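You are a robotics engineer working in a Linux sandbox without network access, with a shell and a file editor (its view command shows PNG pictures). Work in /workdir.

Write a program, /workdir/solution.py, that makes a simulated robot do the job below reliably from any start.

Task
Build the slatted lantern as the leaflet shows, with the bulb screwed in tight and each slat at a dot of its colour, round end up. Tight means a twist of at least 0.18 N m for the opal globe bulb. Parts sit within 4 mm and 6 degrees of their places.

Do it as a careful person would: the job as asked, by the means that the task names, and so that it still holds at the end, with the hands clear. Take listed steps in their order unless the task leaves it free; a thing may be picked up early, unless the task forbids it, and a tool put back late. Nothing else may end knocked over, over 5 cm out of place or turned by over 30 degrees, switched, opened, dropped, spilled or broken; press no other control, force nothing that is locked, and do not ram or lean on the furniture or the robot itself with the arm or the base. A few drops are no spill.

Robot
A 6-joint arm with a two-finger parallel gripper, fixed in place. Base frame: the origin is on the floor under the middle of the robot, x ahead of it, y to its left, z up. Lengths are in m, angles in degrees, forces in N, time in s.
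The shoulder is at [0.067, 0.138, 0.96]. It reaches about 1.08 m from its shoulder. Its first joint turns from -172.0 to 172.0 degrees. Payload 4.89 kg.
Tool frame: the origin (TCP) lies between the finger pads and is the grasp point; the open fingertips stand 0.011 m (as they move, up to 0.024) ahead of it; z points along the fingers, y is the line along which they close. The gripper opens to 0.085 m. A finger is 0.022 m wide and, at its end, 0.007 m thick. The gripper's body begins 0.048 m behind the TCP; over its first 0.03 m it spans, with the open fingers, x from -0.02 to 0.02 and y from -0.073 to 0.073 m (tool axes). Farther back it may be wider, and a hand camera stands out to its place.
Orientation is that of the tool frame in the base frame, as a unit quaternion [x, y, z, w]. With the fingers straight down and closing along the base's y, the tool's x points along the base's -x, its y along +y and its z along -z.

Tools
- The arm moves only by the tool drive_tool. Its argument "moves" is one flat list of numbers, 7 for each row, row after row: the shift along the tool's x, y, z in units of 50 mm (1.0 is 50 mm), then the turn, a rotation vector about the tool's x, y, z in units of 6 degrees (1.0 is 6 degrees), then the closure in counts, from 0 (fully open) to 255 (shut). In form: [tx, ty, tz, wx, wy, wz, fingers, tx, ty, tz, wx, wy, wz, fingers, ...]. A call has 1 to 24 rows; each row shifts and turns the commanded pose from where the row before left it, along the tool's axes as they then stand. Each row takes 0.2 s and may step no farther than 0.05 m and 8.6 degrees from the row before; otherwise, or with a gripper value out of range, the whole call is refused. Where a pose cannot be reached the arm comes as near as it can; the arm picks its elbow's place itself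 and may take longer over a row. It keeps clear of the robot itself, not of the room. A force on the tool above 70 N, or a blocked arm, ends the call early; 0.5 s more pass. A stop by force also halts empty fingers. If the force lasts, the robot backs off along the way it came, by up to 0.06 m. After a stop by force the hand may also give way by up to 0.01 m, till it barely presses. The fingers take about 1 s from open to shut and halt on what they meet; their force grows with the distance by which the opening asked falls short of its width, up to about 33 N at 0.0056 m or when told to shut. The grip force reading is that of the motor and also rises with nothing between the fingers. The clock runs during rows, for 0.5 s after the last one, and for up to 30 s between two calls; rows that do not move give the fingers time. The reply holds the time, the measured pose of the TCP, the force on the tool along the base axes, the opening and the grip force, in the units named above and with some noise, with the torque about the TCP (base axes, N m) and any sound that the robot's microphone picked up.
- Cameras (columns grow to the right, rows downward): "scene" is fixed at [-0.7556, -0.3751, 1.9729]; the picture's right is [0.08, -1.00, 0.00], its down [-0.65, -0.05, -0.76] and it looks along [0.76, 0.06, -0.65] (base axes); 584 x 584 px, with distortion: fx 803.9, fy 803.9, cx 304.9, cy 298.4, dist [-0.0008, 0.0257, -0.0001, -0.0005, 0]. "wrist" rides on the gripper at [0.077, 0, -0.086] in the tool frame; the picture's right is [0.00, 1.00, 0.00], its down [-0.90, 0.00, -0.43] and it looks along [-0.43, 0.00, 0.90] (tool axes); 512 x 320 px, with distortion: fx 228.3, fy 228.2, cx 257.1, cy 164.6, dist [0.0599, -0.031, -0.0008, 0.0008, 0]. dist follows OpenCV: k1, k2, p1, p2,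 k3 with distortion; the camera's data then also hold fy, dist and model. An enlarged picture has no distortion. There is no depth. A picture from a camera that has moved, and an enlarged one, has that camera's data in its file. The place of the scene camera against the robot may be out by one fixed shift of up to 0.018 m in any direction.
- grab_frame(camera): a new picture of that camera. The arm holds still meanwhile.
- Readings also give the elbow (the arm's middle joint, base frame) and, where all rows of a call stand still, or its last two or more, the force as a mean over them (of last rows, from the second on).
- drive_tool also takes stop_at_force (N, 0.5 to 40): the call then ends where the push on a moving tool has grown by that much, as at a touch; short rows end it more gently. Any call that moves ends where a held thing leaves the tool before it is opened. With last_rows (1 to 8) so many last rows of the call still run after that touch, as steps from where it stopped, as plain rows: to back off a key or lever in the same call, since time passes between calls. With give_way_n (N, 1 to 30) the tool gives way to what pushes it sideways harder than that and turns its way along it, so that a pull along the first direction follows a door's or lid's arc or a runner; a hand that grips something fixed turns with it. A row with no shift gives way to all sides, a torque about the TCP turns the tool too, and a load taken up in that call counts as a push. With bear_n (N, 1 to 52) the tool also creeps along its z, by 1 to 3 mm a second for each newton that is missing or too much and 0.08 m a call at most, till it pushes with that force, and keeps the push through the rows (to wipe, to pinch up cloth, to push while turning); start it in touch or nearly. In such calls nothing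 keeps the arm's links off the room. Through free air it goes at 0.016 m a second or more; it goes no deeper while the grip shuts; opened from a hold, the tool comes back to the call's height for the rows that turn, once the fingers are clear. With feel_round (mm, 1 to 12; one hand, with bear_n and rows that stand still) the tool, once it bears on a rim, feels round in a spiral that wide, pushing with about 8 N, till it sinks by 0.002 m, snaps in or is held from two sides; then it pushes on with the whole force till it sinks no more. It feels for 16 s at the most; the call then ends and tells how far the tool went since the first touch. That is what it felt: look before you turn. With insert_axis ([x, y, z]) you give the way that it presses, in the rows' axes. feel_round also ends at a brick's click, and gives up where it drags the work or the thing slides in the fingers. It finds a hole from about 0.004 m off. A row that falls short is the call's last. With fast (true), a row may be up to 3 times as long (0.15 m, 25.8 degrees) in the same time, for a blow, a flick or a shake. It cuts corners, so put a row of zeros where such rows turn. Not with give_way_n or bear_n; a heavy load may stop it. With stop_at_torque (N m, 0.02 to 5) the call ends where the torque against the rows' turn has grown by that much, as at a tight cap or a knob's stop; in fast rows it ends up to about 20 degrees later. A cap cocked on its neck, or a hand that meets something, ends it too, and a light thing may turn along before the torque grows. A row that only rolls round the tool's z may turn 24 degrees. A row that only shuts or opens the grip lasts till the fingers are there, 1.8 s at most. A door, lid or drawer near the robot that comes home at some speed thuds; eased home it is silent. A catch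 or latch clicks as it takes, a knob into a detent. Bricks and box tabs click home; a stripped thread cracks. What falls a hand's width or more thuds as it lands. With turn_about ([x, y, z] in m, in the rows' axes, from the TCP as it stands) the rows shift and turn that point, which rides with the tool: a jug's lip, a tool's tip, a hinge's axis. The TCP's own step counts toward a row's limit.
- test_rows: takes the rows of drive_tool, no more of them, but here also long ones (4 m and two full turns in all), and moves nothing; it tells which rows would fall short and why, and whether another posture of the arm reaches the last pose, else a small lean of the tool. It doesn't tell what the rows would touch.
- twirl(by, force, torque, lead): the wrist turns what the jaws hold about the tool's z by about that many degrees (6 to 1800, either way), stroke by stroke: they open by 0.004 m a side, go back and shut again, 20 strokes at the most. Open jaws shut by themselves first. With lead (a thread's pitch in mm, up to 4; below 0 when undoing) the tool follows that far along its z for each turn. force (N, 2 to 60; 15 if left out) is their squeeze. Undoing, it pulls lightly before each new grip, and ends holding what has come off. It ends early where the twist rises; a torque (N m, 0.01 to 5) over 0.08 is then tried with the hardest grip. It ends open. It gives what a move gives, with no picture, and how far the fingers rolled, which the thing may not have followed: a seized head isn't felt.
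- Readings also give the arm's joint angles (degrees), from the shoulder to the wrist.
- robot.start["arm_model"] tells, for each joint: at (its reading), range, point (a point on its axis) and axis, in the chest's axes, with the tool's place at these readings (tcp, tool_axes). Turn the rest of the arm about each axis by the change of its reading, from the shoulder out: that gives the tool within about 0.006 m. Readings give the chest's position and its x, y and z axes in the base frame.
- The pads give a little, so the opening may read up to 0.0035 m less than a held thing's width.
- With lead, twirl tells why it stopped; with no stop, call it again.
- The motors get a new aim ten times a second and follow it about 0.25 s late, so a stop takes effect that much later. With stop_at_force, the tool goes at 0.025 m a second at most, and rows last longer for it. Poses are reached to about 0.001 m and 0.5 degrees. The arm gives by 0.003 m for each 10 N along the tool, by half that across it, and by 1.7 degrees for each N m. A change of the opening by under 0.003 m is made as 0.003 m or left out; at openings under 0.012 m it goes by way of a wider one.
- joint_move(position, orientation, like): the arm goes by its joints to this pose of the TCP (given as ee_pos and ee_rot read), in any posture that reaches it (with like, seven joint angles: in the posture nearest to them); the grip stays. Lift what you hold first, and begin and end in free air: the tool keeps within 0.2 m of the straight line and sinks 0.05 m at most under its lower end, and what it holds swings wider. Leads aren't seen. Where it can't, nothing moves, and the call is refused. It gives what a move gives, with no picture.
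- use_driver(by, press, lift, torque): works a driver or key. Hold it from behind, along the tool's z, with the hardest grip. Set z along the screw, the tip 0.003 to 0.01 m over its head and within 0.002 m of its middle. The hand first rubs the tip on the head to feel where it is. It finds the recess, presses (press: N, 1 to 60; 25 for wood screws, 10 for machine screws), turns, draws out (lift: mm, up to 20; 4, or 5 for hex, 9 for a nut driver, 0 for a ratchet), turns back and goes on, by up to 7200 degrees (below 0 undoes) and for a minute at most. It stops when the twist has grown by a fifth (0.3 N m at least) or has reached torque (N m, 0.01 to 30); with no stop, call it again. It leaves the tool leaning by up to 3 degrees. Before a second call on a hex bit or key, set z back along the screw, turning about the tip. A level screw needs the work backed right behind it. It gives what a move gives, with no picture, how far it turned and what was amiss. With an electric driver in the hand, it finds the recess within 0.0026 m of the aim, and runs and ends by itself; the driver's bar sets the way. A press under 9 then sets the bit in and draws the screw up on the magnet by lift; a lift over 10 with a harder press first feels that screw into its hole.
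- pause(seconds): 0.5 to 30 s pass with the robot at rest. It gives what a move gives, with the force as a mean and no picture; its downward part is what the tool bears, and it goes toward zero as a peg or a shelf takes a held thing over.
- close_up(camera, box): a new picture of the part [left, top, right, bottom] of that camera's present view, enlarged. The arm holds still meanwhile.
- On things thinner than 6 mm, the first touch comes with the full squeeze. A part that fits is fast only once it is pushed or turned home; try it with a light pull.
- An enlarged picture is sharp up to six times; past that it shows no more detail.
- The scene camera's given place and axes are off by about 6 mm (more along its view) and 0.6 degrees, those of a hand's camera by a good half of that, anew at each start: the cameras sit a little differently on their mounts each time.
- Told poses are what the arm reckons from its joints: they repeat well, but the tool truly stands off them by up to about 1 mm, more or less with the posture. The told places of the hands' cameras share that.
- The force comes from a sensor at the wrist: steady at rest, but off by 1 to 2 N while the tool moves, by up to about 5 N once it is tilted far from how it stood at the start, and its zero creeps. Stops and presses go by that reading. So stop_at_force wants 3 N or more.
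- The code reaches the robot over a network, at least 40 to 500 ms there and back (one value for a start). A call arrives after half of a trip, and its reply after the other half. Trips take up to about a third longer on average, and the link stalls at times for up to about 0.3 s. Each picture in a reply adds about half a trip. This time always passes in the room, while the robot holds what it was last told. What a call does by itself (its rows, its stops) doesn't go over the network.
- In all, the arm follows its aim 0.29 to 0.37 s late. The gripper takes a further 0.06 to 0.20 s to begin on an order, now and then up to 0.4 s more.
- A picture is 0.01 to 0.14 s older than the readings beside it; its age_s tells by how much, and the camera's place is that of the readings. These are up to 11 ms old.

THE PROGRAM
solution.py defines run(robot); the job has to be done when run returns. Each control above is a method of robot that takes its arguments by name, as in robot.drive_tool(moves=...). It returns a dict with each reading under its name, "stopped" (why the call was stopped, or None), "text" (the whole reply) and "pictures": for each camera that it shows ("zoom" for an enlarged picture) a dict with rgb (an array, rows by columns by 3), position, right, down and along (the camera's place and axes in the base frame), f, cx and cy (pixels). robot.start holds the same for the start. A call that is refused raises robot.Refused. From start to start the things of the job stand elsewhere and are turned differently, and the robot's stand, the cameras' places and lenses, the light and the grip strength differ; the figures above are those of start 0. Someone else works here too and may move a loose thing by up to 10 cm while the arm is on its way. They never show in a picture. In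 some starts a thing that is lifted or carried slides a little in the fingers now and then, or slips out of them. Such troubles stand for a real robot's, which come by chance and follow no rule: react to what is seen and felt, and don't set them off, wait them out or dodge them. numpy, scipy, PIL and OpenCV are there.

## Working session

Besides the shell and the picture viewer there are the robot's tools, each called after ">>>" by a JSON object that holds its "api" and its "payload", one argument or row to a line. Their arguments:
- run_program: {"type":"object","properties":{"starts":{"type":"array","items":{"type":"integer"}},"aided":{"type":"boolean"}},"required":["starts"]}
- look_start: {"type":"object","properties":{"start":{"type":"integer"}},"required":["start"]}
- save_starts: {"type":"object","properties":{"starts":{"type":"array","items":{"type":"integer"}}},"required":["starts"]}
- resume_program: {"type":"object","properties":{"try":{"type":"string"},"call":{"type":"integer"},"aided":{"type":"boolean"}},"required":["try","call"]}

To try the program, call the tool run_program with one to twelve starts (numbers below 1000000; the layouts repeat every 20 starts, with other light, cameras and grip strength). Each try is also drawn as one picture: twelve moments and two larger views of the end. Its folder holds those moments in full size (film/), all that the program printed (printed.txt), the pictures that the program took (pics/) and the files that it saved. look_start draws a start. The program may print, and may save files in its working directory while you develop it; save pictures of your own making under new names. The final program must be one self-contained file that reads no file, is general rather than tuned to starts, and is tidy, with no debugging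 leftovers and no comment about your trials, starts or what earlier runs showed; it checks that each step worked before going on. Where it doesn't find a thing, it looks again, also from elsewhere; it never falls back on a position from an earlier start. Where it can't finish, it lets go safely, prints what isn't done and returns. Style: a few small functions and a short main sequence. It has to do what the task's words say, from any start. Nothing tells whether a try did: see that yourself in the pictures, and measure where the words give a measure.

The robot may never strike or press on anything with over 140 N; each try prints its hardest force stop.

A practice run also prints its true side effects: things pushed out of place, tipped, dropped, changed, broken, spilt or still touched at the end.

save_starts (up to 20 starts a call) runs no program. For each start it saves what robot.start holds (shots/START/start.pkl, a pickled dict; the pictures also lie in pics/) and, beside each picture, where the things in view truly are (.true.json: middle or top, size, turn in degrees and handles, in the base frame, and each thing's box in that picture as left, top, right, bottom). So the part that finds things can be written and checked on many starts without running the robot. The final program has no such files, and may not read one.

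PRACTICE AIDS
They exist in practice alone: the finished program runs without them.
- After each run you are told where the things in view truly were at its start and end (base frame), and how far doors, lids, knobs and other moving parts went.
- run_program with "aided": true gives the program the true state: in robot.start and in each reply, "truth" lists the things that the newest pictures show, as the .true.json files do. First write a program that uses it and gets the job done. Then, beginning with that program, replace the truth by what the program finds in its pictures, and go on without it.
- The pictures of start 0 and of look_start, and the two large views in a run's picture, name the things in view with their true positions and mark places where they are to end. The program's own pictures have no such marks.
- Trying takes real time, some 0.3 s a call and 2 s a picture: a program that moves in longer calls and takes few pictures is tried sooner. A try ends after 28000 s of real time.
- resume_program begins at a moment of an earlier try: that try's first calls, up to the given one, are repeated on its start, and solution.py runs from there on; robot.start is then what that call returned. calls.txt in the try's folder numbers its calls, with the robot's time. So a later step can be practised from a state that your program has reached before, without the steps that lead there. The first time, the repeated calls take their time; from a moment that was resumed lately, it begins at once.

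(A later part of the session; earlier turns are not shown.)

```bash
cd /workdir; sed -n 1,420p solution.py
```

```text
"""Builds the slatted lantern: bulb, diffuser tube, red, plain and blue slats, lid."""
from collections import namedtuple
from itertools import product

import cv2
import numpy as np
from scipy import ndimage
from scipy.optimize import least_squares, minimize
from scipy.sparse.csgraph import dijkstra
from scipy.spatial import KDTree
from scipy.spatial.transform import Rotation

# The kit's measures in metres; heights count from the board.
DECK, DOT_RING, DOT_R, SLOT_RING, SLOT_DEPTH = 0.028, 0.050, 0.0036, 0.042, 0.022
SLAT_L, SLAT_W, SLAT_T, HOLDER_TOP, KNOB_R, KNOB_TOP = 0.150, 0.018, 0.002, 0.022, 0.012, 0.046
SLAT_REACH, TIP_HEIGHT, THREAD_PITCH, BULB_TWIST = 0.140, 0.050, 2.8, 0.25
GRIP_DEPTH, PROP_LENGTH, PUSH = 0.005, 0.095, 0.05
BOARD_AHEAD, BOARD_HALF = -0.010, np.array([0.150, 0.370])
COLOURS = ("red", "plain", "blue")

# A round part is found by a rim of this radius, at one height when it stands ready and at another when fitted.
# Its tint falls from the band's inner radius to the outer one. It is gripped this far over the rim, where it has
# this width, by an opening of squeeze. It goes down by its entry and is pushed till it is within slack of its seat.
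Round = namedtuple("Round", "name radius ready fitted tint band grip width squeeze entry push slack")
BULB = Round("bulb", 0.018, 0.047, 0.091, (0, 0, 1), (0.014, 0.024), 0.005, 0.0337, 0.0283, 0.044, 10, 0.008)
TUBE = Round("tube", 0.026, 0.100, 0.126, (0, 0, -1), (0.0225, 0.027), -0.020, 0.0563, 0.0517, 0.125, 5, 0.045)
LID = Round("lid", 0.0495, 0.017, 0.159, (1, 0, 0), (0.045, 0.055), 0.0315, 0.0238, 0.0, 0.040, 5, 0.003)

# The hand: widest opening, reach of the shut fingertips, and the camera in tool axes.
OPEN, FINGERTIP = 0.085, 0.0235
LENS = np.array([0.077, 0.0, -0.087])
LENS_AXES = np.array([[0.0, 1.0, 0.0], [-0.9025, 0.0, -0.4307], [-0.4307, 0.0, 0.9025]])
UP = np.array([0.0, 0.0, 1.0])

# The wrist's three joints: how far each lies from the one before, counted from the TCP, and their half size.
WRIST_BACK, WRIST_IN, WRIST_RIGHT, WRIST_R = 0.242, 0.100, 0.130, 0.060

# The shut hand's half thickness and half width along its z, and how much of the opening adds to that width.
HAND_Z, HAND_X, HAND_Y, HAND_SPREAD = np.array([
    (-0.300, 0.050, 0.050, 0.0), (-0.140, 0.058, 0.042, 0.0), (-0.095, 0.058, 0.045, 0.0), (-0.070, 0.030, 0.063, 0.15),
    (-0.025, 0.020, 0.031, 0.5), (0.000, 0.012, 0.016, 0.5), (0.015, 0.011, 0.012, 0.5), (FINGERTIP, 0.011, 0.008, 0.5)]).T


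class Trouble(Exception):
    """A step could not be done."""


# ---------------------------------------------------------------- geometry and pictures

def heading(angle):
    """Level unit vector(s) at these angles in radians."""
    angle = np.asarray(angle, float)
    return np.stack([np.cos(angle), np.sin(angle), np.zeros_like(angle)], -1)


def downward(yaw, pitch=0.0, roll=0.0):
    """Fingers down, with the camera looking towards yaw."""
    return Rotation.from_euler("ZYX", [yaw, np.pi + pitch, roll])


def nearest_turn(angle, wanted, period):
    """The angle, give or take whole periods, that lies nearest to the wanted one."""
    return wanted + (angle - wanted + period / 2) % period - period / 2


def level_grid(middle, half, step):
    """Points of a level square round the middle, as rows (y) by columns (x)."""
    x, y = np.meshgrid(*[np.arange(-half, half + step / 2, step)] * 2)
    return np.stack([x, y, np.zeros_like(x)], -1) + middle


class View:
    """A picture with its camera; mount is the camera's offset and turn from its told pose."""

    def __init__(self, picture, mount=np.zeros(6), grey=np.zeros(3)):
        self.picture, self.grey = picture, grey
        self.rgb = picture["rgb"].astype(np.float32)
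        self.told = Rotation.from_matrix(np.array([picture[k] for k in ("right", "down", "along")]).T)
        self.focal = np.array([picture["f"], picture.get("fy", picture["f"])])
        self.centre = np.array([picture["cx"], picture["cy"]])
        self.dist = np.array(picture.get("dist", np.zeros(5)), float)
        self.remount(mount)

    def remount(self, mount):
        self.place = self.picture["position"] + self.told.apply(mount[:3])
        self.axes = (self.told * Rotation.from_rotvec(mount[3:6])).as_matrix()
        return self

    def project(self, points):
        local = (points - self.place) @ self.axes
        x, y = np.moveaxis(np.clip(local[..., :2] / np.maximum(local[..., 2:], 1e-3), -1.6, 1.6), -1, 0)
        k1, k2, p1, p2, k3 = self.dist
        r2 = x * x + y * y
        k = 1 + r2 * (k1 + r2 * (k2 + r2 * k3))
        bent = [x * k + 2 * p1 * x * y + p2 * (r2 + 2 * x * x), y * k + p1 * (r2 + 2 * y * y) + 2 * p2 * x * y]
        return np.stack(bent, -1) * self.focal + self.centre

    def sample(self, points, image=None, border=0.0):
        """Values of the picture, or of a map of it, at a two-dimensional array of points."""
        uv = self.project(points).astype(np.float32)
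        return cv2.remap(self.rgb if image is None else image, uv[..., 0], uv[..., 1], cv2.INTER_LINEAR,
                         borderValue=(border,) * 3)

    def on_level(self, point, z):
        """Where the line of sight through the point meets this height."""
        return self.place + (point - self.place) * (z - self.place[2]) / (point[2] - self.place[2])

    def tints(self):
        """Maps of redness, yellowness and lightness, taken from those of grey."""
        log = np.log(cv2.GaussianBlur(self.rgb, (0, 0), 0.6) + 8)
        return np.dstack([log[..., 0] - log[..., 1], log[..., 1] - log[..., 2], log[..., 2]]) - np.float32(self.grey)

    def shows(self, points, margin=2):
        uv = self.project(points)
        return ((uv > margin) & (uv < np.array(self.rgb.shape[1::-1]) - 1 - margin)).all(-1)

    def unhidden(self, points):
        """Which points lie well inside the hand camera's picture and clear of the fingers."""
        local = (points - self.place) @ self.axes
        return self.shows(points, 16) & (local[..., 1] < 0.18 * local[..., 2])


def fit_circle(view, centre, radius, reach, normal=UP, image=None, rays=36):
    """Fits the sharpest round edge, or the steepest fall of a map, near a circle: centre, radius, misfit."""
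    turn = Rotation.align_vectors([normal], [UP])[0]
    flat = heading(np.arange(rays) * 2 * np.pi / rays)
    spokes, rows = turn.apply(flat), np.arange(rays)
    radii = radius + np.linspace(-reach, reach, 41)
    for _ in range(3):
        profile = view.sample(centre + spokes[:, None] * radii[:, None], image)
        slope = -ndimage.gaussian_filter1d(profile, 2, axis=1, order=1, mode="nearest")
        slope = np.linalg.norm(slope, axis=2) if image is None else slope
        k = slope[:, 1:-1].argmax(1) + 1
        before, peak, after = slope[rows, k - 1], slope[rows, k], slope[rows, k + 1]
        between = np.clip((before - after) / (2 * (before - 2 * peak + after) - 1e-9), -1, 1)
        found = radii[k] + between * reach / 20
        fit = least_squares(lambda p: (flat[:, :2] @ p[:2] + p[2] - found) / reach, [0, 0, radius],
                            loss="cauchy", f_scale=0.05, x_scale=reach)
        centre = centre + turn.apply([fit.x[0], fit.x[1], 0])
    return centre, fit.x[2], np.median(np.abs(fit.fun)) * reach


# ---------------------------------------------------------------- the foot

def ring_points(centre, angle, radius=DOT_RING):
    return centre + radius * heading(angle + np.arange(12) * np.pi / 6)


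def ring_match(view, middle, half, step):
    """The best match of twelve light dots on brown wood in a level square: score, centre, angle."""
    grid = level_grid(middle, half + 0.06, step)
    log = cv2.GaussianBlur(np.log(view.sample(grid, border=128.0) + 12), (0, 0), 0.0013 / step)
    around = np.zeros((2 * int(0.01 / step) + 1,) * 2, np.uint8)
    cv2.circle(around, (len(around) // 2,) * 2, int(round(0.0075 / step)), 1)
    dot = np.clip((log[..., 2] - cv2.dilate(log[..., 2], around)) / 0.2, 0, 1)
    brown = np.clip(cv2.filter2D(log[..., 0] - log[..., 1], -1, around / around.sum()) / 0.25, 0, 1)
    dot = cv2.GaussianBlur(cv2.dilate(dot * brown, np.ones((2 * int(0.002 / step) + 1,) * 2)), (0, 0), 0.0015 / step)
    edge = int(0.056 / step)
    size = len(dot) - 2 * edge
    best = (-np.inf,)
    for angle in np.radians(np.arange(0, 30, 2.0)):
        shifts = np.rint(ring_points(0, angle)[:, :2] / step).astype(int) + edge
        score = sum(dot[y:y + size, x:x + size] for x, y in shifts) / 12
        row, column = np.unravel_index(score.argmax(), score.shape)
        if score[row, column] > best[0]:
            best = score[row, column], grid[row + edge, column + edge], angle
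    return best


def search_ring(view, middle, half, heights, step):
    """Tries the heights along the line of sight through the middle."""
    return max((ring_match(view, view.on_level(middle, z), half, step) for z in heights), key=lambda match: match[0])


def measure_dots(view, centre, angle):
    """Pixels of the twelve dots near their expected places, and which of them were seen well."""
    expected = ring_points(centre, angle)
    fits = [fit_circle(view, dot, DOT_R, 0.002) for dot in expected]
    good = np.array([misfit < 0.00018 and abs(radius - DOT_R) < 0.0004 for _, radius, misfit in fits])
    return view.project(np.array([fit[0] for fit in fits])), good & view.shows(expected, 8)


# ---------------------------------------------------------------- the hand

class Hand:
    """The arm, its gripper and its camera. It keeps count of the commanded pose."""

    def __init__(self, robot):
        self.robot, self.reading = robot, robot.start
        self.aim, self.aim_turn = self.place, self.turn
        self.opening = OPEN
        self.mount, self.grey = np.zeros(6), np.zeros(3)

    place = property(lambda self: np.array(self.reading["ee_pos"], float))
    turn = property(lambda self: Rotation.from_quat(self.reading["ee_rot"]))
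    width = property(lambda self: self.reading["gripper_width"])
    force = property(lambda self: np.array(self.reading["contact_force"], float))

    def take_reading(self, reading, stopped):
        """The arm rests within a small step of its command; a stop moves the command to the arm."""
        self.reading = reading
        if stopped:
            self.aim = self.place
            if "row's line" not in stopped:
                self.aim_turn = self.turn
        self.aim = self.place + np.clip(self.aim - self.place, -0.0009, 0.0009)
        lag = np.clip((self.aim_turn * self.turn.inv()).as_rotvec(), -0.0065, 0.0065)
        self.aim_turn = Rotation.from_rotvec(lag) * self.turn

    def drive(self, rows, **options):
        """Runs rows of shift and turn; returns why they were stopped, or None."""
        closure = float(np.clip(255 * (1 - self.opening / OPEN), 0, 255))
        for first in range(0, len(rows), 24):
            moves = [float(x) for row in rows[first:first + 24] for x in (*row, closure)]
            reading = self.robot.drive_tool(moves=moves, **options)
            stopped = reading["stopped"] or ("out of reach" if "out of reach" in reading["text"] else None)
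            if stopped:
                break
        self.take_reading(reading, stopped)
        return stopped

    def plan(self, places, turn, step, sweep):
        """Rows for straight lines through the places. The turn is made on the longest, never past the wrist's stop."""
        angles = np.array([(r * downward(0).inv()).as_euler("ZYX") for r in (self.aim_turn, turn)])
        angles[:, 0] = nearest_turn(angles[:, 0], np.radians(self.reading["joint angles"][0]), 2 * np.pi)
        legs = np.diff([self.aim, *places], axis=0)
        lengths = np.linalg.norm(legs, axis=1)
        rows, now, before = [], angles[0], self.aim_turn
        for k, leg in enumerate(legs):
            swing = (angles[1] - angles[0]) * (k == lengths.argmax())
            count = int(max(1, np.ceil(lengths[k] / step), np.ceil(np.abs(swing).sum() / np.radians(sweep))))
            for _ in range(count):
                now = now + swing / count
                after = Rotation.from_euler("ZYX", now) * downward(0)
                rows.append([*before.inv().apply(leg / count) / 0.05, *(before.inv() * after).as_rotvec(degrees=True) / 6])
                before = after
        return rows

    def reaches(self, *places, turn):
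        moves = [float(x) for row in self.plan(places, turn, 0.25, 30) for x in (*row, 0)]
        return "every row is in reach" in self.robot.test_rows(moves=moves)["text"]

    def move(self, *places, turn=None, step=0.04, rest=2, **options):
        """Moves through the places; returns why it stopped, or None."""
        turn = self.aim_turn if turn is None else turn
        rows = self.plan(places, turn, step, 8)
        self.aim, self.aim_turn = np.array(places[-1], float), turn
        return self.drive(rows + [[0] * 6] * rest, **options)

    def go(self, *places, **options):
        """A move through free air, which has to arrive."""
        stopped = self.move(*places, **options)
        if not stopped and np.linalg.norm(self.place - places[-1]) > 0.002:
            stopped = self.move(places[-1], **options)
        if stopped or np.linalg.norm(self.place - places[-1]) > 0.004:
            raise Trouble(f"the hand did not arrive ({stopped})")

    def feel(self, place, force, step=0.002):
        """Creeps towards a place; tells whether it touched something on the way."""
        before = self.force
        return bool(self.move(place, step=step, stop_at_force=force)) or np.linalg.norm(self.force - before) > force

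    def at_height(self, z):
        return np.array([*self.aim[:2], z])

    def travel(self, place, turn, height, **options):
        """Up to the height, across, and down to the place."""
        height = max(height, place[2])
        corners = [self.at_height(height)] if self.aim[2] < height - 0.002 else []
        self.go(*corners, np.array([*place[:2], height]), turn=turn, rest=1 if height > place[2] else 3, **options)
        if height > place[2]:
            self.go(place, rest=3, **options)

    def grip(self, opening):
        self.opening = opening
        self.drive([[0] * 6])
        return self.width

    def look(self, point=None, zoom=1):
        """A picture from the hand, enlarged round a point if one is given."""
        if point is None:
            return View(self.robot.grab_frame(camera="wrist")["pictures"]["wrist"], self.mount, self.grey)
        whole = dict(self.robot.start["pictures"]["wrist"], position=self.place + self.turn.apply(LENS))
        whole.update(zip(("right", "down", "along"), self.turn.apply(LENS_AXES)))
        size = np.array(whole["rgb"].shape[1::-1])
        half = size / zoom / 2
        middle = np.clip(View(whole, self.mount).project(point), half, size - half)
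        box = [float(x) for x in (*(middle - half), *(middle + half))]
        return View(self.robot.close_up(camera="wrist", box=box)["pictures"]["zoom"], self.mount, self.grey)


# ---------------------------------------------------------------- finding the foot

class Foot:
    """The middle of the foot's deck, the angle of its first dot and the colours of all dots."""

    def __init__(self, centre, angle):
        self.centre, self.angle = centre, angle
        self.colours, self.facing = None, np.arctan2(centre[1], centre[0])

    board = property(lambda self: self.centre[2] - DECK)

    def point(self, ahead=0.0, left=0.0, height=0.0):
        """A point by its place from the foot and its height over the board."""
        return (self.centre + ahead * heading(self.facing) + left * heading(self.facing + np.pi / 2)
                + (height - DECK) * UP)

    def angle_of(self, slot):
        return self.angle + slot * np.pi / 6

    def slot(self, slot, radius=SLOT_RING):
        """The middle of a slot's mouth, or a point on the same spoke."""
        return self.centre + radius * heading(self.angle_of(slot))


def spot_foot(hand):
    """A rough place of the foot: from the scene camera, else from the hand's camera sweeping round."""
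    for _ in range(2):
        view = View(hand.robot.grab_frame(camera="scene")["pictures"]["scene"])
        middle = view.on_level(view.place + view.axes[:, 2], 0.8)
        score, centre, angle = search_ring(view, middle, 0.5, np.arange(0.6, 1.0, 0.03), 0.002)
        if score > 0.4:
            yield Foot(centre, angle)
        for yaw in np.radians([-40, 0, 40, 0, -40, -80]):
            hand.move(0.5 * heading(yaw) + 1.2 * UP, turn=downward(yaw))
            middle = 0.6 * heading(yaw) + 0.8 * UP
            score, centre, angle = search_ring(hand.look(), middle, 0.35, np.arange(0.6, 1.0, 0.015), 0.002)
            if score > 0.4:
                yield Foot(centre, angle)


def sight_dots(hand, foot, zoom, slack, depth=0.0):
    """Looks at the ring of dots from where the hand is; returns the view, pixels and their quality."""
    view = hand.look(foot.centre, zoom)
    heights = foot.centre[2] + np.arange(-depth, depth + 1e-6, 0.005)
    score, centre, angle = search_ring(view, foot.centre, slack, heights, 0.001)
    pixels, good = measure_dots(view, centre, nearest_turn(angle, foot.angle, np.pi / 6))
    if score < 0.3 or good.sum() < 6:
        raise Trouble("the foot's dots are not to be seen")
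    return view, pixels, good


def adjust(hand, foot, sights, with_mount):
    """Fits the foot's pose, and if asked the camera's mount, to the dots that were sighted."""
    def misfit(p):
        mount = p[4:] if with_mount else hand.mount
        return np.concatenate([(view.remount(mount).project(ring_points(p[:3], p[3])) - pixels)[good].ravel()
                               for view, pixels, good in sights] + [p[4:] / 0.02])

    guess = np.r_[foot.centre, foot.angle, hand.mount if with_mount else []]
    fit = least_squares(misfit, guess, loss="soft_l1", f_scale=0.5, x_scale=0.001)
    if np.median(np.abs(fit.fun)) > 1.0:
        raise Trouble("the views of the foot do not agree")
    foot.centre, foot.angle = fit.x[:3], fit.x[3]
    if with_mount:
        hand.mount = fit.x[4:]


def read_dots(foot, sights):
    """The four bluest dots are blue, the four reddest red, the others plain."""
    patches = ring_points(foot.centre, foot.angle)[:, None] + 0.0015 * heading(np.arange(6))
    log = np.median([np.log(view.sample(patches).mean(1) + 5) for view, _, _ in sights], axis=0)
    colours = np.array(["plain"] * 12)
    colours[np.argsort(log[:, 0] - log[:, 1])[-4:]] = "red"
    colours[np.argsort(log[:, 2] - log[:, 0])[-4:]] = "blue"
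    return list(colours)


def measure_foot(hand, foot):
    """Measures the foot, and with it the hand camera, from several sides."""
    hand.travel(foot.point(height=0.34), downward(foot.facing), foot.board + 0.34)
    adjust(hand, foot, [sight_dots(hand, foot, 2, 0.07, 0.08)], False)
    hand.grey = hand.grey + np.median(hand.look().tints()[:200], axis=(0, 1))
    sights = []
    for yaw, pitch, roll, aside in ((-1.6, 0, 0, 0), (0, 0, 0, 0.14), (0, 0, 0.35, 0), (0, -0.3, 0, 0),
                                    (0, 0, -0.35, 0), (0, 0, 0, -0.14), (1.6, 0, 0, 0)):
        turn = downward(foot.facing + yaw, pitch, roll)
        hand.move(foot.centre - turn.apply([0, aside, 0.2]), turn=turn, rest=4)
        sights.append(sight_dots(hand, foot, 2.6, 0.015, 0.01))
    adjust(hand, foot, sights, True)
    foot.colours = read_dots(foot, sights)
    foot.facing = nearest_turn(foot.angle_of(foot.colours.index("red")), foot.facing, np.pi / 2)


def find_foot(hand):
    for foot in spot_foot(hand):
        try:
            measure_foot(hand, foot)
            return foot
        except Trouble as trouble:
            print("looking for the foot again:", trouble)
    raise Trouble("the lantern's foot was not found")


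# ---------------------------------------------------------------- finding the loose parts

def slat_colours(view):
    """How much each pixel looks like a red, a plain and a blue slat."""
    red, yellow, _ = np.moveaxis(view.tints(), -1, 0)
    hue = np.degrees(np.arctan2(yellow, red))
    off = np.abs((hue[..., None] - np.array([10, 68, -140]) + 180) % 360 - 180)
    strength = (np.hypot(red, yellow)[..., None] - np.array([0.3, 0.12, 0.12])) / np.array([0.25, 0.12, 0.12])
    return (np.clip((np.array([28, 28, 60]) - off) / 8, 0, 1) * np.clip(strength, 0, 1)).astype(np.float32)


def survey(hand, foot, ahead=-0.065):
    """Pictures from along the whole board."""
    lefts = np.array([0.32, 0.18, 0.04, -0.04, -0.18, -0.32])
    views, hand.opening = [], OPEN
    for left in lefts if (hand.place - foot.centre) @ heading(foot.facing + np.pi / 2) > 0 else -lefts:
        hand.move(foot.point(ahead, left, 0.3), turn=downward(foot.facing), rest=3)
        views.append(hand.look())
    return views


def spot_round(views, part, places, step):
    """How well the part's rim stands out at each of the places of a level grid, in all the views."""
    edge, size = int(0.06 / step), len(places)
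    grid = level_grid(places.mean((0, 1)), (size - 1) * step / 2 + edge * step, step)
    total, count = 0, 0
```

```bash
cd /workdir; sed -n 420,800p solution.py
```

```text
    total, count = 0, 0
    for view in views:
        flat = view.sample(grid, view.tints() @ np.float32(part.tint))
        seen = view.shows(places, 15)
        for spoke in heading(np.arange(16) * np.pi / 8)[:, :2]:
            (x, y), (u, v) = np.rint(np.outer(part.band, spoke) / step).astype(int) + edge
            total += seen * np.clip((flat[y:y + size, x:x + size] - flat[v:v + size, u:u + size]) / 0.2, -1, 1) / 16
        count += seen
    return cv2.GaussianBlur(total / np.maximum(count, min(2, len(views))), (0, 0), 0.0015 / step)


def locate_round(views, foot, part):
    """The likeliest place of a round part's rim as it stands beside the foot, after its score."""
    places = level_grid(foot.point(height=part.ready), 0.45, 0.0015)
    apart = np.linalg.norm((places - foot.centre)[..., :2], axis=-1) > 0.09
    score = spot_round(views, part, places, 0.0015) * apart
    return score.max(), places.reshape(-1, 3)[score.argmax()]


def measure_round(hand, foot, part, near, slack):
    """Close looks at a round part from two opposite sides: the middle of its rim, or None if it is not there."""
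    centres, slopes = [], []
    for yaw in (-np.pi / 2, np.pi / 2):
        hand.go(near + 0.08 * UP, turn=downward(foot.facing + yaw), rest=3)
        view = hand.look(near, 0.1 / (part.radius + slack))
        places = level_grid(near, slack, 0.001)
        score = spot_round([view], part, places, 0.001)
        centre = places.reshape(-1, 3)[score.argmax()]
        normal = view.place - centre if part is BULB else UP
        centre, radius, misfit = fit_circle(view, centre, part.radius, 0.004, normal, view.tints() @ np.float32(part.tint))
        if score.max() < 0.5 or misfit > 0.0002 + part.radius / 50 or abs(radius / part.radius - 1) > 0.1:
            return None
        centres.append(view.on_level(centre, near[2]))
        slopes.append(view.on_level(centre, near[2] + 1) - centres[-1])
    rise = np.linalg.lstsq((slopes[0] - slopes[1])[:, None], centres[1] - centres[0], rcond=None)[0][0]
    return np.mean(centres, 0) + rise * (abs(rise) > 0.006) * np.mean(slopes, 0)


def spot_slats(views, foot):
    """Likely tops of standing slats as (colour, top), the likeliest first."""
    grid = level_grid(foot.point(height=SLAT_L), 0.42, 0.002)
    total, count = 0, 0
    for view in views:
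        colours = slat_colours(view)
        wide = cv2.dilate(colours, np.ones((3, 3)))
        seen = view.shows(grid, 8)[..., None]
        below = np.mean([view.sample(grid - depth * UP, wide) for depth in (0.003, 0.012, 0.024)], axis=0)
        total += seen * np.log(0.15 + below * (1 - 0.8 * view.sample(grid + 0.01 * UP, colours)))
        count += seen
    apart = np.linalg.norm((grid - foot.centre)[..., :2], axis=-1, keepdims=True) > 0.07
    score = cv2.GaussianBlur(np.exp(total / np.maximum(count, 1)) * (count >= 3) * apart, (0, 0), 1.0)
    peaks = np.argwhere((score > 0.6) & (score == ndimage.maximum_filter(score, (15, 15, 1))))
    return [(COLOURS[kind], grid[row, column]) for row, column, kind in sorted(peaks, key=lambda p: -score[tuple(p)])]


def slat_outline(top, yaw, grow):
    """Points along the upper edges and the round end of a standing slat, for each outward shift in grow."""
    radius = SLAT_W / 2 + grow[:, None]
    arc, drop = np.linspace(0, np.pi, 15), np.linspace(0.05, 0.004, 12)
    across = radius * np.r_[np.ones(12), np.cos(arc), -np.ones(12)]
    up = radius * np.r_[np.zeros(12), np.sin(arc), np.zeros(12)] - np.r_[drop, np.zeros(15), drop[::-1]] - SLAT_W / 2
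    return top + across[..., None] * heading(yaw) + up[..., None] * UP


def measure_slat(hand, foot, colour, top):
    """Fits the outline of a standing slat seen from both sides: its top and yaw, or None if it is not there."""
    views = []
    for left in (0.06, -0.06):
        hand.go(top + 0.05 * UP + left * heading(foot.facing + np.pi / 2), turn=downward(foot.facing), rest=3)
        views.append(hand.look(top - 0.02 * UP, 3.5))
    maps = [slat_colours(view)[..., COLOURS.index(colour)].copy() for view in views]

    def contrast(p, band):
        points = slat_outline(top + p[:3] / 1e3, foot.facing + p[3] / 20, SLAT_T / 2 + band * np.linspace(-1, 1, 6))
        values = np.mean([view.sample(points, image) for view, image in zip(views, maps)], axis=(0, 2))
        return values[3:].mean() - values[:3].mean()

    p = min((np.array([x, y, 0.0, 0.0]) for x in range(-8, 9, 2) for y in range(-8, 9, 2)), key=lambda p: contrast(p, 0.004))
    for band in (0.0025, 0.001):
        p = minimize(contrast, p, (band,), "Nelder-Mead", options=dict(initial_simplex=p + 500 * band * np.eye(5, 4))).x
    if -contrast(p, 0.002) > 0.6 and abs(p[2]) < 6:
        return top + p[:3] / 1e3, foot.facing + p[3] / 20


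def see_tip(hand, reach):
    """The middle of the held slat's lower end in tool axes, if that end lies at this reach."""
    ahead, aside = hand.turn.apply(np.eye(3)[:2])
    corner = hand.place + hand.turn.apply([SLAT_W / 2, 0, reach])
    view = hand.look(corner, 6)
    along, across = np.arange(-0.027, 0.027, 0.0002), np.arange(-0.009, 0.009, 0.0001)
    tints = view.sample(corner + along[:, None, None] * ahead + across[:, None] * aside, view.tints()) * [1, 1, 0.5]
    root = ndimage.uniform_filter1d(tints[:25].mean(0), 14, axis=0)
    ridge = np.min([np.linalg.norm(root - np.roll(root, side, 0), axis=1) for side in (-32, 32)] + [np.hypot(*root.T[:2])], 0)
    column = ndimage.gaussian_filter1d(ridge, 6).argmax()
    alike = ndimage.uniform_filter(np.exp(-((tints - root[column]) ** 2).sum(-1) / (0.12 + ridge[column] / 5) ** 2), (3, 6))
    lines = across[column] + np.linspace(-0.1, 0.1, 11)[:, None] * (along - along[0])
    runs = np.cumsum((alike * (np.abs(across - lines[..., None]) < 0.0007)).max(-1) - 0.5, axis=1)
    line, end = np.unravel_index(runs.argmax(), runs.shape)
    if ridge[column] < 0.12 or not 20 < end < len(along) - 5:
        raise Trouble("the slat's lower end is not to be seen")
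    weight = np.clip(alike[end - 15:end - 4].mean(0) - 0.3, 1e-6, 0.25) * (np.abs(across - lines[line, end]) < 0.003)
    return np.array([along[end], weight @ across / weight.sum(), reach])


def see_reach(hand, reach):
    """How far the held slat reaches now: a slide in the fingers shifts its end in the picture."""
    try:
        slide = see_tip(hand, reach)[0] * (reach - LENS[2]) / (LENS[0] - SLAT_W / 2)
    except Trouble:
        return reach
    return min(reach + slide * 1.3, SLAT_L + FINGERTIP) if slide > 0.003 else reach


def look_inside(hand, foot, aside=0.0):
    """Brings the camera right over the lantern, or aside of there by this shift."""
    turn = downward(foot.facing, 0.25)
    hand.travel(foot.point(height=0.31) + aside - turn.apply(LENS), turn, foot.board + 0.2)


def see_slots(hand, foot, aside=0.0):
    """For each slot: whether its dot's colour shows where a slat's top would be, and whether it has a slat's height."""
    look_inside(hand, foot, aside)
    view = hand.look(foot.point(height=SLAT_L), 1.6)
    colours = slat_colours(view)
    heights = np.r_[np.linspace(0.085, 0.13, 10), SLAT_L + 0.012] - SLOT_DEPTH
    shares = np.zeros((12, len(heights)))
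    for slot, colour in enumerate(foot.colours):
        across = np.linspace(-0.005, 0.005, 5)[:, None] * heading(foot.angle_of(slot) + np.pi / 2)
        face = foot.slot(slot) + heights[:, None, None] * UP + across
        shares[slot] = view.sample(face, colours)[..., COLOURS.index(colour)].mean(1)
    lower, upper, beyond = shares[:, :6].min(1), shares[:, 6:-1].mean(1), shares[:, -1]
    return upper > 0.5, (upper > 0.5) & (lower > 0.2) & (beyond < 0.5)


def standing_slots(hand, foot, expected):
    """Tells which slots hold a slat. One that is not expected might only lean there, so it is seen from both sides."""
    tops, whole = see_slots(hand, foot)
    standing = tops & expected
    for slot in np.flatnonzero(whole & ~expected):
        aside = 0.06 * heading(foot.angle_of(slot) + np.pi / 2)
        standing[slot] = all(see_slots(hand, foot, side * aside)[1][slot] for side in (-1, 1))
    return standing


# ---------------------------------------------------------------- finding a fallen slat
# A slat's pose is its middle and a turn whose x runs across it, y out of its face and z to its round end.

def lying(way, roll=0.0):
    """The turn of a slat that lies or leans with its round end this way, face up unless it is rolled."""
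    return Rotation.from_euler("ZXZ", [np.arctan2(way[1], way[0]) + np.pi / 2, np.arctan2(np.hypot(*way[:2]), way[2]), roll])


def lower_end(middle, turn):
    return middle[2] - SLAT_L / 2 * abs(turn.apply(UP)[2])


def slat_rim(grow):
    """Points round a slat's outline in its own axes, for each outward shift in grow."""
    radius, half = SLAT_W / 2 + grow[:, None], SLAT_L / 2 + grow[:, None]
    arc, side, end = np.linspace(0, np.pi, 13), np.linspace(-1, 0.85, 20), np.linspace(-1, 1, 9)
    x = radius * np.r_[np.ones(20), -np.ones(20), np.cos(arc), end]
    z = half * np.r_[side, side, np.ones(13), -np.ones(9)] - radius * np.r_[np.zeros(40), 1 - np.sin(arc), np.zeros(9)]
    return np.stack([x, np.zeros_like(x), z], -1)


def fallen_map(view, colour, known):
    """How much each pixel looks like a slat of this colour, leaving out the known bodies. Plain wood may glare."""
    def opened(image, angle):
        return cv2.morphologyEx(image, cv2.MORPH_OPEN, np.ones((int(view.focal[0] * angle) | 1,) * 2))

    image = slat_colours(view)[..., COLOURS.index(colour)].copy()
    if colour == "plain":
        glare = opened(np.clip((view.rgb[..., :2] - np.float32([225, 200])).min(-1) / 20, 0, 1), 0.012)
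        image = np.maximum(image, glare)
        image -= opened(image, 0.12)
    for corners in known:
        cv2.fillConvexPoly(image, cv2.convexHull(view.project(corners).astype(np.int32)), 0.0)
    return image


def spot_fallen(views, maps, foot):
    """Rough poses of streaks of a slat's length that the maps agree on."""
    step, corner = 0.005, np.array([-0.25, -0.45, -0.015])
    axes = np.array([heading(foot.facing), heading(foot.facing + np.pi / 2), UP])
    cells = np.moveaxis(np.mgrid[:100, :180, :34], 0, -1)
    points = (foot.point() + (corner + cells * step) @ axes).reshape(100, -1, 3)
    seen = [view.unhidden(points) for view in views]
    total = sum(shown * view.sample(points, image) for view, image, shown in zip(views, maps, seen))
    volume = (total / (sum(seen) + 3)).reshape(cells.shape[:3])
    volume -= ndimage.uniform_filter(volume, (13, 13, 1))
    likely = cells[volume > 0.25]
    ends = likely[np.random.default_rng(0).integers(len(likely), size=(2, 100000))] if len(likely) else np.zeros((2, 0, 3))
    span = np.linalg.norm(ends[1] - ends[0], axis=1) * step
    ends = ends[:, (span > 0.05) & (span < SLAT_L)]
    middles, ways = ends.mean(0), (ends[1] - ends[0]) / np.linalg.norm(ends[1] - ends[0], axis=1, keepdims=True)
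    lines = middles[:, None] + ways[:, None] * np.linspace(-0.5, 0.5, 25)[:, None] * SLAT_L / step
    scores = ndimage.map_coordinates(volume, np.moveaxis(lines, -1, 0), order=1).mean(1)
    scores[lines[..., 2].min(1) * step > 0.07] = 0
    for _ in range(8):
        if scores.max(initial=0) < 0.15:
            return
        best = scores.argmax()
        yield foot.point() + (corner + middles[best] * step) @ axes, lying(ways[best] @ axes)
        scores[np.linalg.norm(np.cross(middles - middles[best], ways[best]), axis=1) < 0.02 / step] = 0


def fit_fallen(views, maps, middle, turn, roll, bands):
    """Fits a slat's outline to the steps in the maps, either end first: how well it fits, its middle and its turn."""
    def posed(p):
        return middle + turn.apply(p[:3] / 1e3), lying(turn.apply([p[3] / 70, p[4] / 70, 1]), roll)

    def contrast(p, band):
        place, rotation = posed(p)
        points = place + slat_rim(SLAT_T / 4 + band * np.linspace(-1, 1, 6)) @ rotation.as_matrix().T
        values = np.array([view.sample(points, image) for view, image in zip(views, maps)])
        steps = (values[:, :3] - values[:, 3:]).mean(1)
        steps = np.tanh(np.linalg.norm(steps, axis=-1) / 0.3) if steps.ndim == 3 else steps
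        return -(steps * seen).sum() / max(seen.sum(), 150)

    for band in bands:
        fits = []
        for turn in (turn, lying(-turn.apply(UP))):
            seen = np.array([view.unhidden(middle + turn.apply(slat_rim(np.zeros(1))[0])) for view in views])
            fit = minimize(contrast, np.zeros(5), (band,), "Nelder-Mead",
                           options=dict(initial_simplex=1000 * band * np.eye(6, 5), xatol=0.05, fatol=0.001))
            fits.append((-fit.fun, *posed(fit.x)))
        score, middle, turn = max(fits, key=lambda fit: fit[0])
    return score, middle, turn


def match_fallen(views, maps, middle, turn, bands):
    """Fits a slat, face up or on edge, by its colour and then by its edges: a score, its middle and its turn."""
    fits = []
    for roll in (0.0, np.pi / 2):
        likeness, *pose = fit_fallen(views, maps, middle, turn, roll, (0.008, 0.004))
        sharpness, *pose = fit_fallen(views, [view.tints() for view in views], *pose, roll, bands)
        fits.append((likeness * sharpness, *pose))
    return max(fits, key=lambda fit: fit[0])


def measure_fallen(hand, foot, stock, colour, middle, turn):
    """A close look at a fallen slat from four sides: a score, its middle and its turn."""
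    views, outward = [], np.arctan2(middle[1], middle[0])
    back = max(0.0, np.hypot(*middle[:2]) - 0.68, (middle - foot.centre) @ heading(foot.facing) - 0.04)
    for ahead, left in np.array([(0.05, 0.0), (-0.04, 0.11), (-0.04, -0.11), (-0.13, 0.0)]) - (back, 0):
        slant = downward(outward, 0.22 + np.arctan2(ahead, foot.board + 0.32 - middle[2]))
        camera = middle * (1 - UP) + ahead * heading(outward) + left * heading(outward + np.pi / 2) + (foot.board + 0.32) * UP
        hand.move(camera - slant.apply(LENS), turn=slant, rest=3)
        views.append(hand.look(middle, 2))
    maps = [fallen_map(view, colour, stock.bodies(colour)) for view in views]
    score, middle, turn = match_fallen(views, maps, middle, turn, (0.002, 0.0015))
    return score * (-0.03 < lower_end(middle, turn) - foot.board < 0.05), middle, turn


def find_fallen(hand, foot, stock, colour):
    """Searches the table for a fallen slat of this colour: its middle and turn."""
    views = stock.views + survey(hand, foot, 0.06)
    maps = [fallen_map(view, colour, stock.bodies(colour)) for view in views]
    fits = [match_fallen(views, maps, *rough, (0.003,)) for rough in spot_fallen(views, maps, foot)]
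    best = (0.0,)
    for _, *pose in sorted(fits, key=lambda fit: -fit[0]):
        if best[0] < 0.33:
            best = max(best, measure_fallen(hand, foot, stock, colour, *pose), key=lambda fit: fit[0])
    if best[0] < 0.1:
        raise Trouble(f"a {colour} slat is nowhere to be seen")
    return best[1:]


# ---------------------------------------------------------------- what stands where

def patch(middle, yaw, length, width, height):
    """Points on the top of a block, or of a cylinder of that length as its radius if it has no width."""
    x, y = np.meshgrid(*[np.linspace(-half, half, int(half / 0.0015) + 2) for half in (length, width or length)])
    points = middle + x[..., None] * heading(yaw) + y[..., None] * heading(yaw + np.pi / 2) + height * UP
    return points.reshape(-1, 3) if width else points[np.hypot(x, y) < length + 0.001]


class Stock:
    """The slats that stand in the holders and in the lantern, and whatever else is on the board."""

    def __init__(self, foot):
        self.foot, self.holders, self.stands, self.filled = foot, [], [], np.zeros(12, bool)
        self.views, self.slats, self.lid, self.tried = [], {}, None, []

    def review(self, hand, anywhere=False):
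        """Looks afresh. Unless it may stand anywhere, only a slat right over a known holder counts as standing."""
        self.views = survey(hand, self.foot)
        self.lid = locate_round(self.views, self.foot, LID)[1] * (1 - UP) + self.foot.board * UP
        spotted = [(colour, top) for colour, top in spot_slats(self.views, self.foot) if anywhere or self.over_holder(top)]
        self.slats = {colour: [top for seen, top in spotted if seen == colour][:len(self.empty(colour))] for colour in COLOURS}
        self.holders += [top - SLAT_L * UP for top in self.tops() if not self.over_holder(top)]

    def over_holder(self, top, holders=None):
        return any(np.linalg.norm(top - SLAT_L * UP - holder) < 0.011 for holder in holders or self.holders)

    def untried(self, place):
        """Whether the fingers have not yet been at a fallen slat from this place."""
        return all(np.linalg.norm(place - before) > 0.006 for before in self.tried)

    def empty(self, colour):
        return [slot for slot in range(12) if self.foot.colours[slot] == colour and not self.filled[slot]]

    def tops(self):
        return [top for tops in self.slats.values() for top in tops]

    def on_board(self, point, margin=0.01):
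        offset = Rotation.from_euler("z", -self.foot.facing).apply(point - self.foot.point(BOARD_AHEAD))
        return (abs(offset[:2]) < BOARD_HALF - margin).all()

    def standing(self, colour):
        """Top and yaw of every standing slat of this colour."""
        foot = self.foot
        return [(top, foot.facing) for top in self.slats[colour]] + [
            (foot.slot(slot) + (SLAT_L - SLOT_DEPTH) * UP, foot.angle_of(slot) + np.pi / 2)
            for slot in np.flatnonzero(self.filled) if foot.colours[slot] == colour]

    def bodies(self, colour):
        """Corners of the standing things that have this colour."""
        bodies = [np.vstack([patch(top, yaw, 0.011, 0.003, height) for height in (0.002, HOLDER_TOP - SLAT_L)])
                  for top, yaw in self.standing(colour)]
        tube = np.vstack([ring_points(self.foot.point(height=height), 0, 0.03) for height in (DECK, TUBE.fitted)])
        return bodies + [tube] * (colour == "plain")

    def clutter(self):
        """Points on all that the hand has to keep clear of, with a sloping wall for the leaflet behind the board."""
        foot, ground = self.foot, self.foot.point()
        points = [patch(ground, foot.facing, 0.059, 0.059, 0.011), patch(ground, 0, 0.056, 0, DECK),
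                  patch(ground, foot.facing, 0.068, 0.022, 0.011), patch(ground, foot.facing, 0.022, 0.068, 0.011),
                  patch(ground, 0, 0.028, 0, TUBE.fitted),
                  patch(self.lid, 0, LID.radius, 0, LID.ready + 0.003), patch(self.lid, 0, KNOB_R, 0, KNOB_TOP)]
        points += [patch(holder, foot.facing, 0.013, 0.006, HOLDER_TOP) for holder in self.holders]
        points += [patch(stand * (1 - UP), 0, 0.024, 0, foot.board + HOLDER_TOP) for stand in self.stands]
        points += [patch(top, yaw, SLAT_W / 2, SLAT_T / 2, -depth)
                   for colour in COLOURS for top, yaw in self.standing(colour) for depth in np.arange(0, 0.13, 0.004)]
        points += [foot.point(0.17 + 0.75 * height, left, height)
                   for height in np.arange(0, 0.23, 0.01) for left in np.arange(-0.27, 0.4, 0.01)]
        return np.vstack(points)


def free_path(start, goal, posts):
    """The shortest level way that keeps clear of the posts, which are given as place and radius."""
    nodes = np.vstack([start, goal] + [ring_points(post, 0, 1.1 * radius) for post, radius in posts]) * (1 - UP)
    legs = nodes[None] - nodes[:, None]
    cost = np.linalg.norm(legs, axis=-1) + 0.003
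    for post, radius in posts:
        towards = (post * (1 - UP) - nodes)[:, None]
        share = np.clip((towards * legs).sum(-1) / ((legs ** 2).sum(-1) + 1e-12), 0, 1)
        cost += 2000 * np.clip(radius - np.linalg.norm(towards - share[..., None] * legs, axis=-1), 0, None) ** 2
    following = dijkstra(cost, indices=1, return_predecessors=True)[1]
    path = [following[0]]
    while path[-1] != 1:
        path.append(following[path[-1]])
    return nodes[path] + start[2] * UP


# ---------------------------------------------------------------- bulb, tube and lid

def track_foot(hand, foot):
    """Measures the foot again, since it has some play and the bulb's twist may have turned it."""
    look_inside(hand, foot)
    adjust(hand, foot, [sight_dots(hand, foot, 2.4, 0.01)], False)


def let_go(hand, foot):
    """Lowers what the fingers still hold till it touches, opens them and brings the hand back over the foot."""
    if 0.001 < hand.width and hand.opening < hand.width - 0.001:
        hand.feel(hand.at_height(foot.board + 0.02), 4, step=0.005)
    hand.grip(min(hand.width + 0.012, OPEN))
    hand.move(hand.at_height(max(hand.aim[2], foot.board + 0.24)), step=0.02, rest=0)
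    hand.move(foot.point(height=0.24), turn=downward(foot.facing))


def find_round(hand, foot, stock, part):
    """Looks for a round part on the board, if need be from a second line, and then from close by."""
    stock.review(hand, anywhere=not stock.filled.any())
    score, rim = locate_round(stock.views, foot, part)
    if score < 0.66:
        score, rim = locate_round(stock.views + survey(hand, foot, 0.06), foot, part)
    if score > 0.5:
        hand.travel(rim + 0.08 * UP, downward(foot.facing - np.pi / 2), foot.board + 0.22)
        rim = measure_round(hand, foot, part, rim, 0.03)
```

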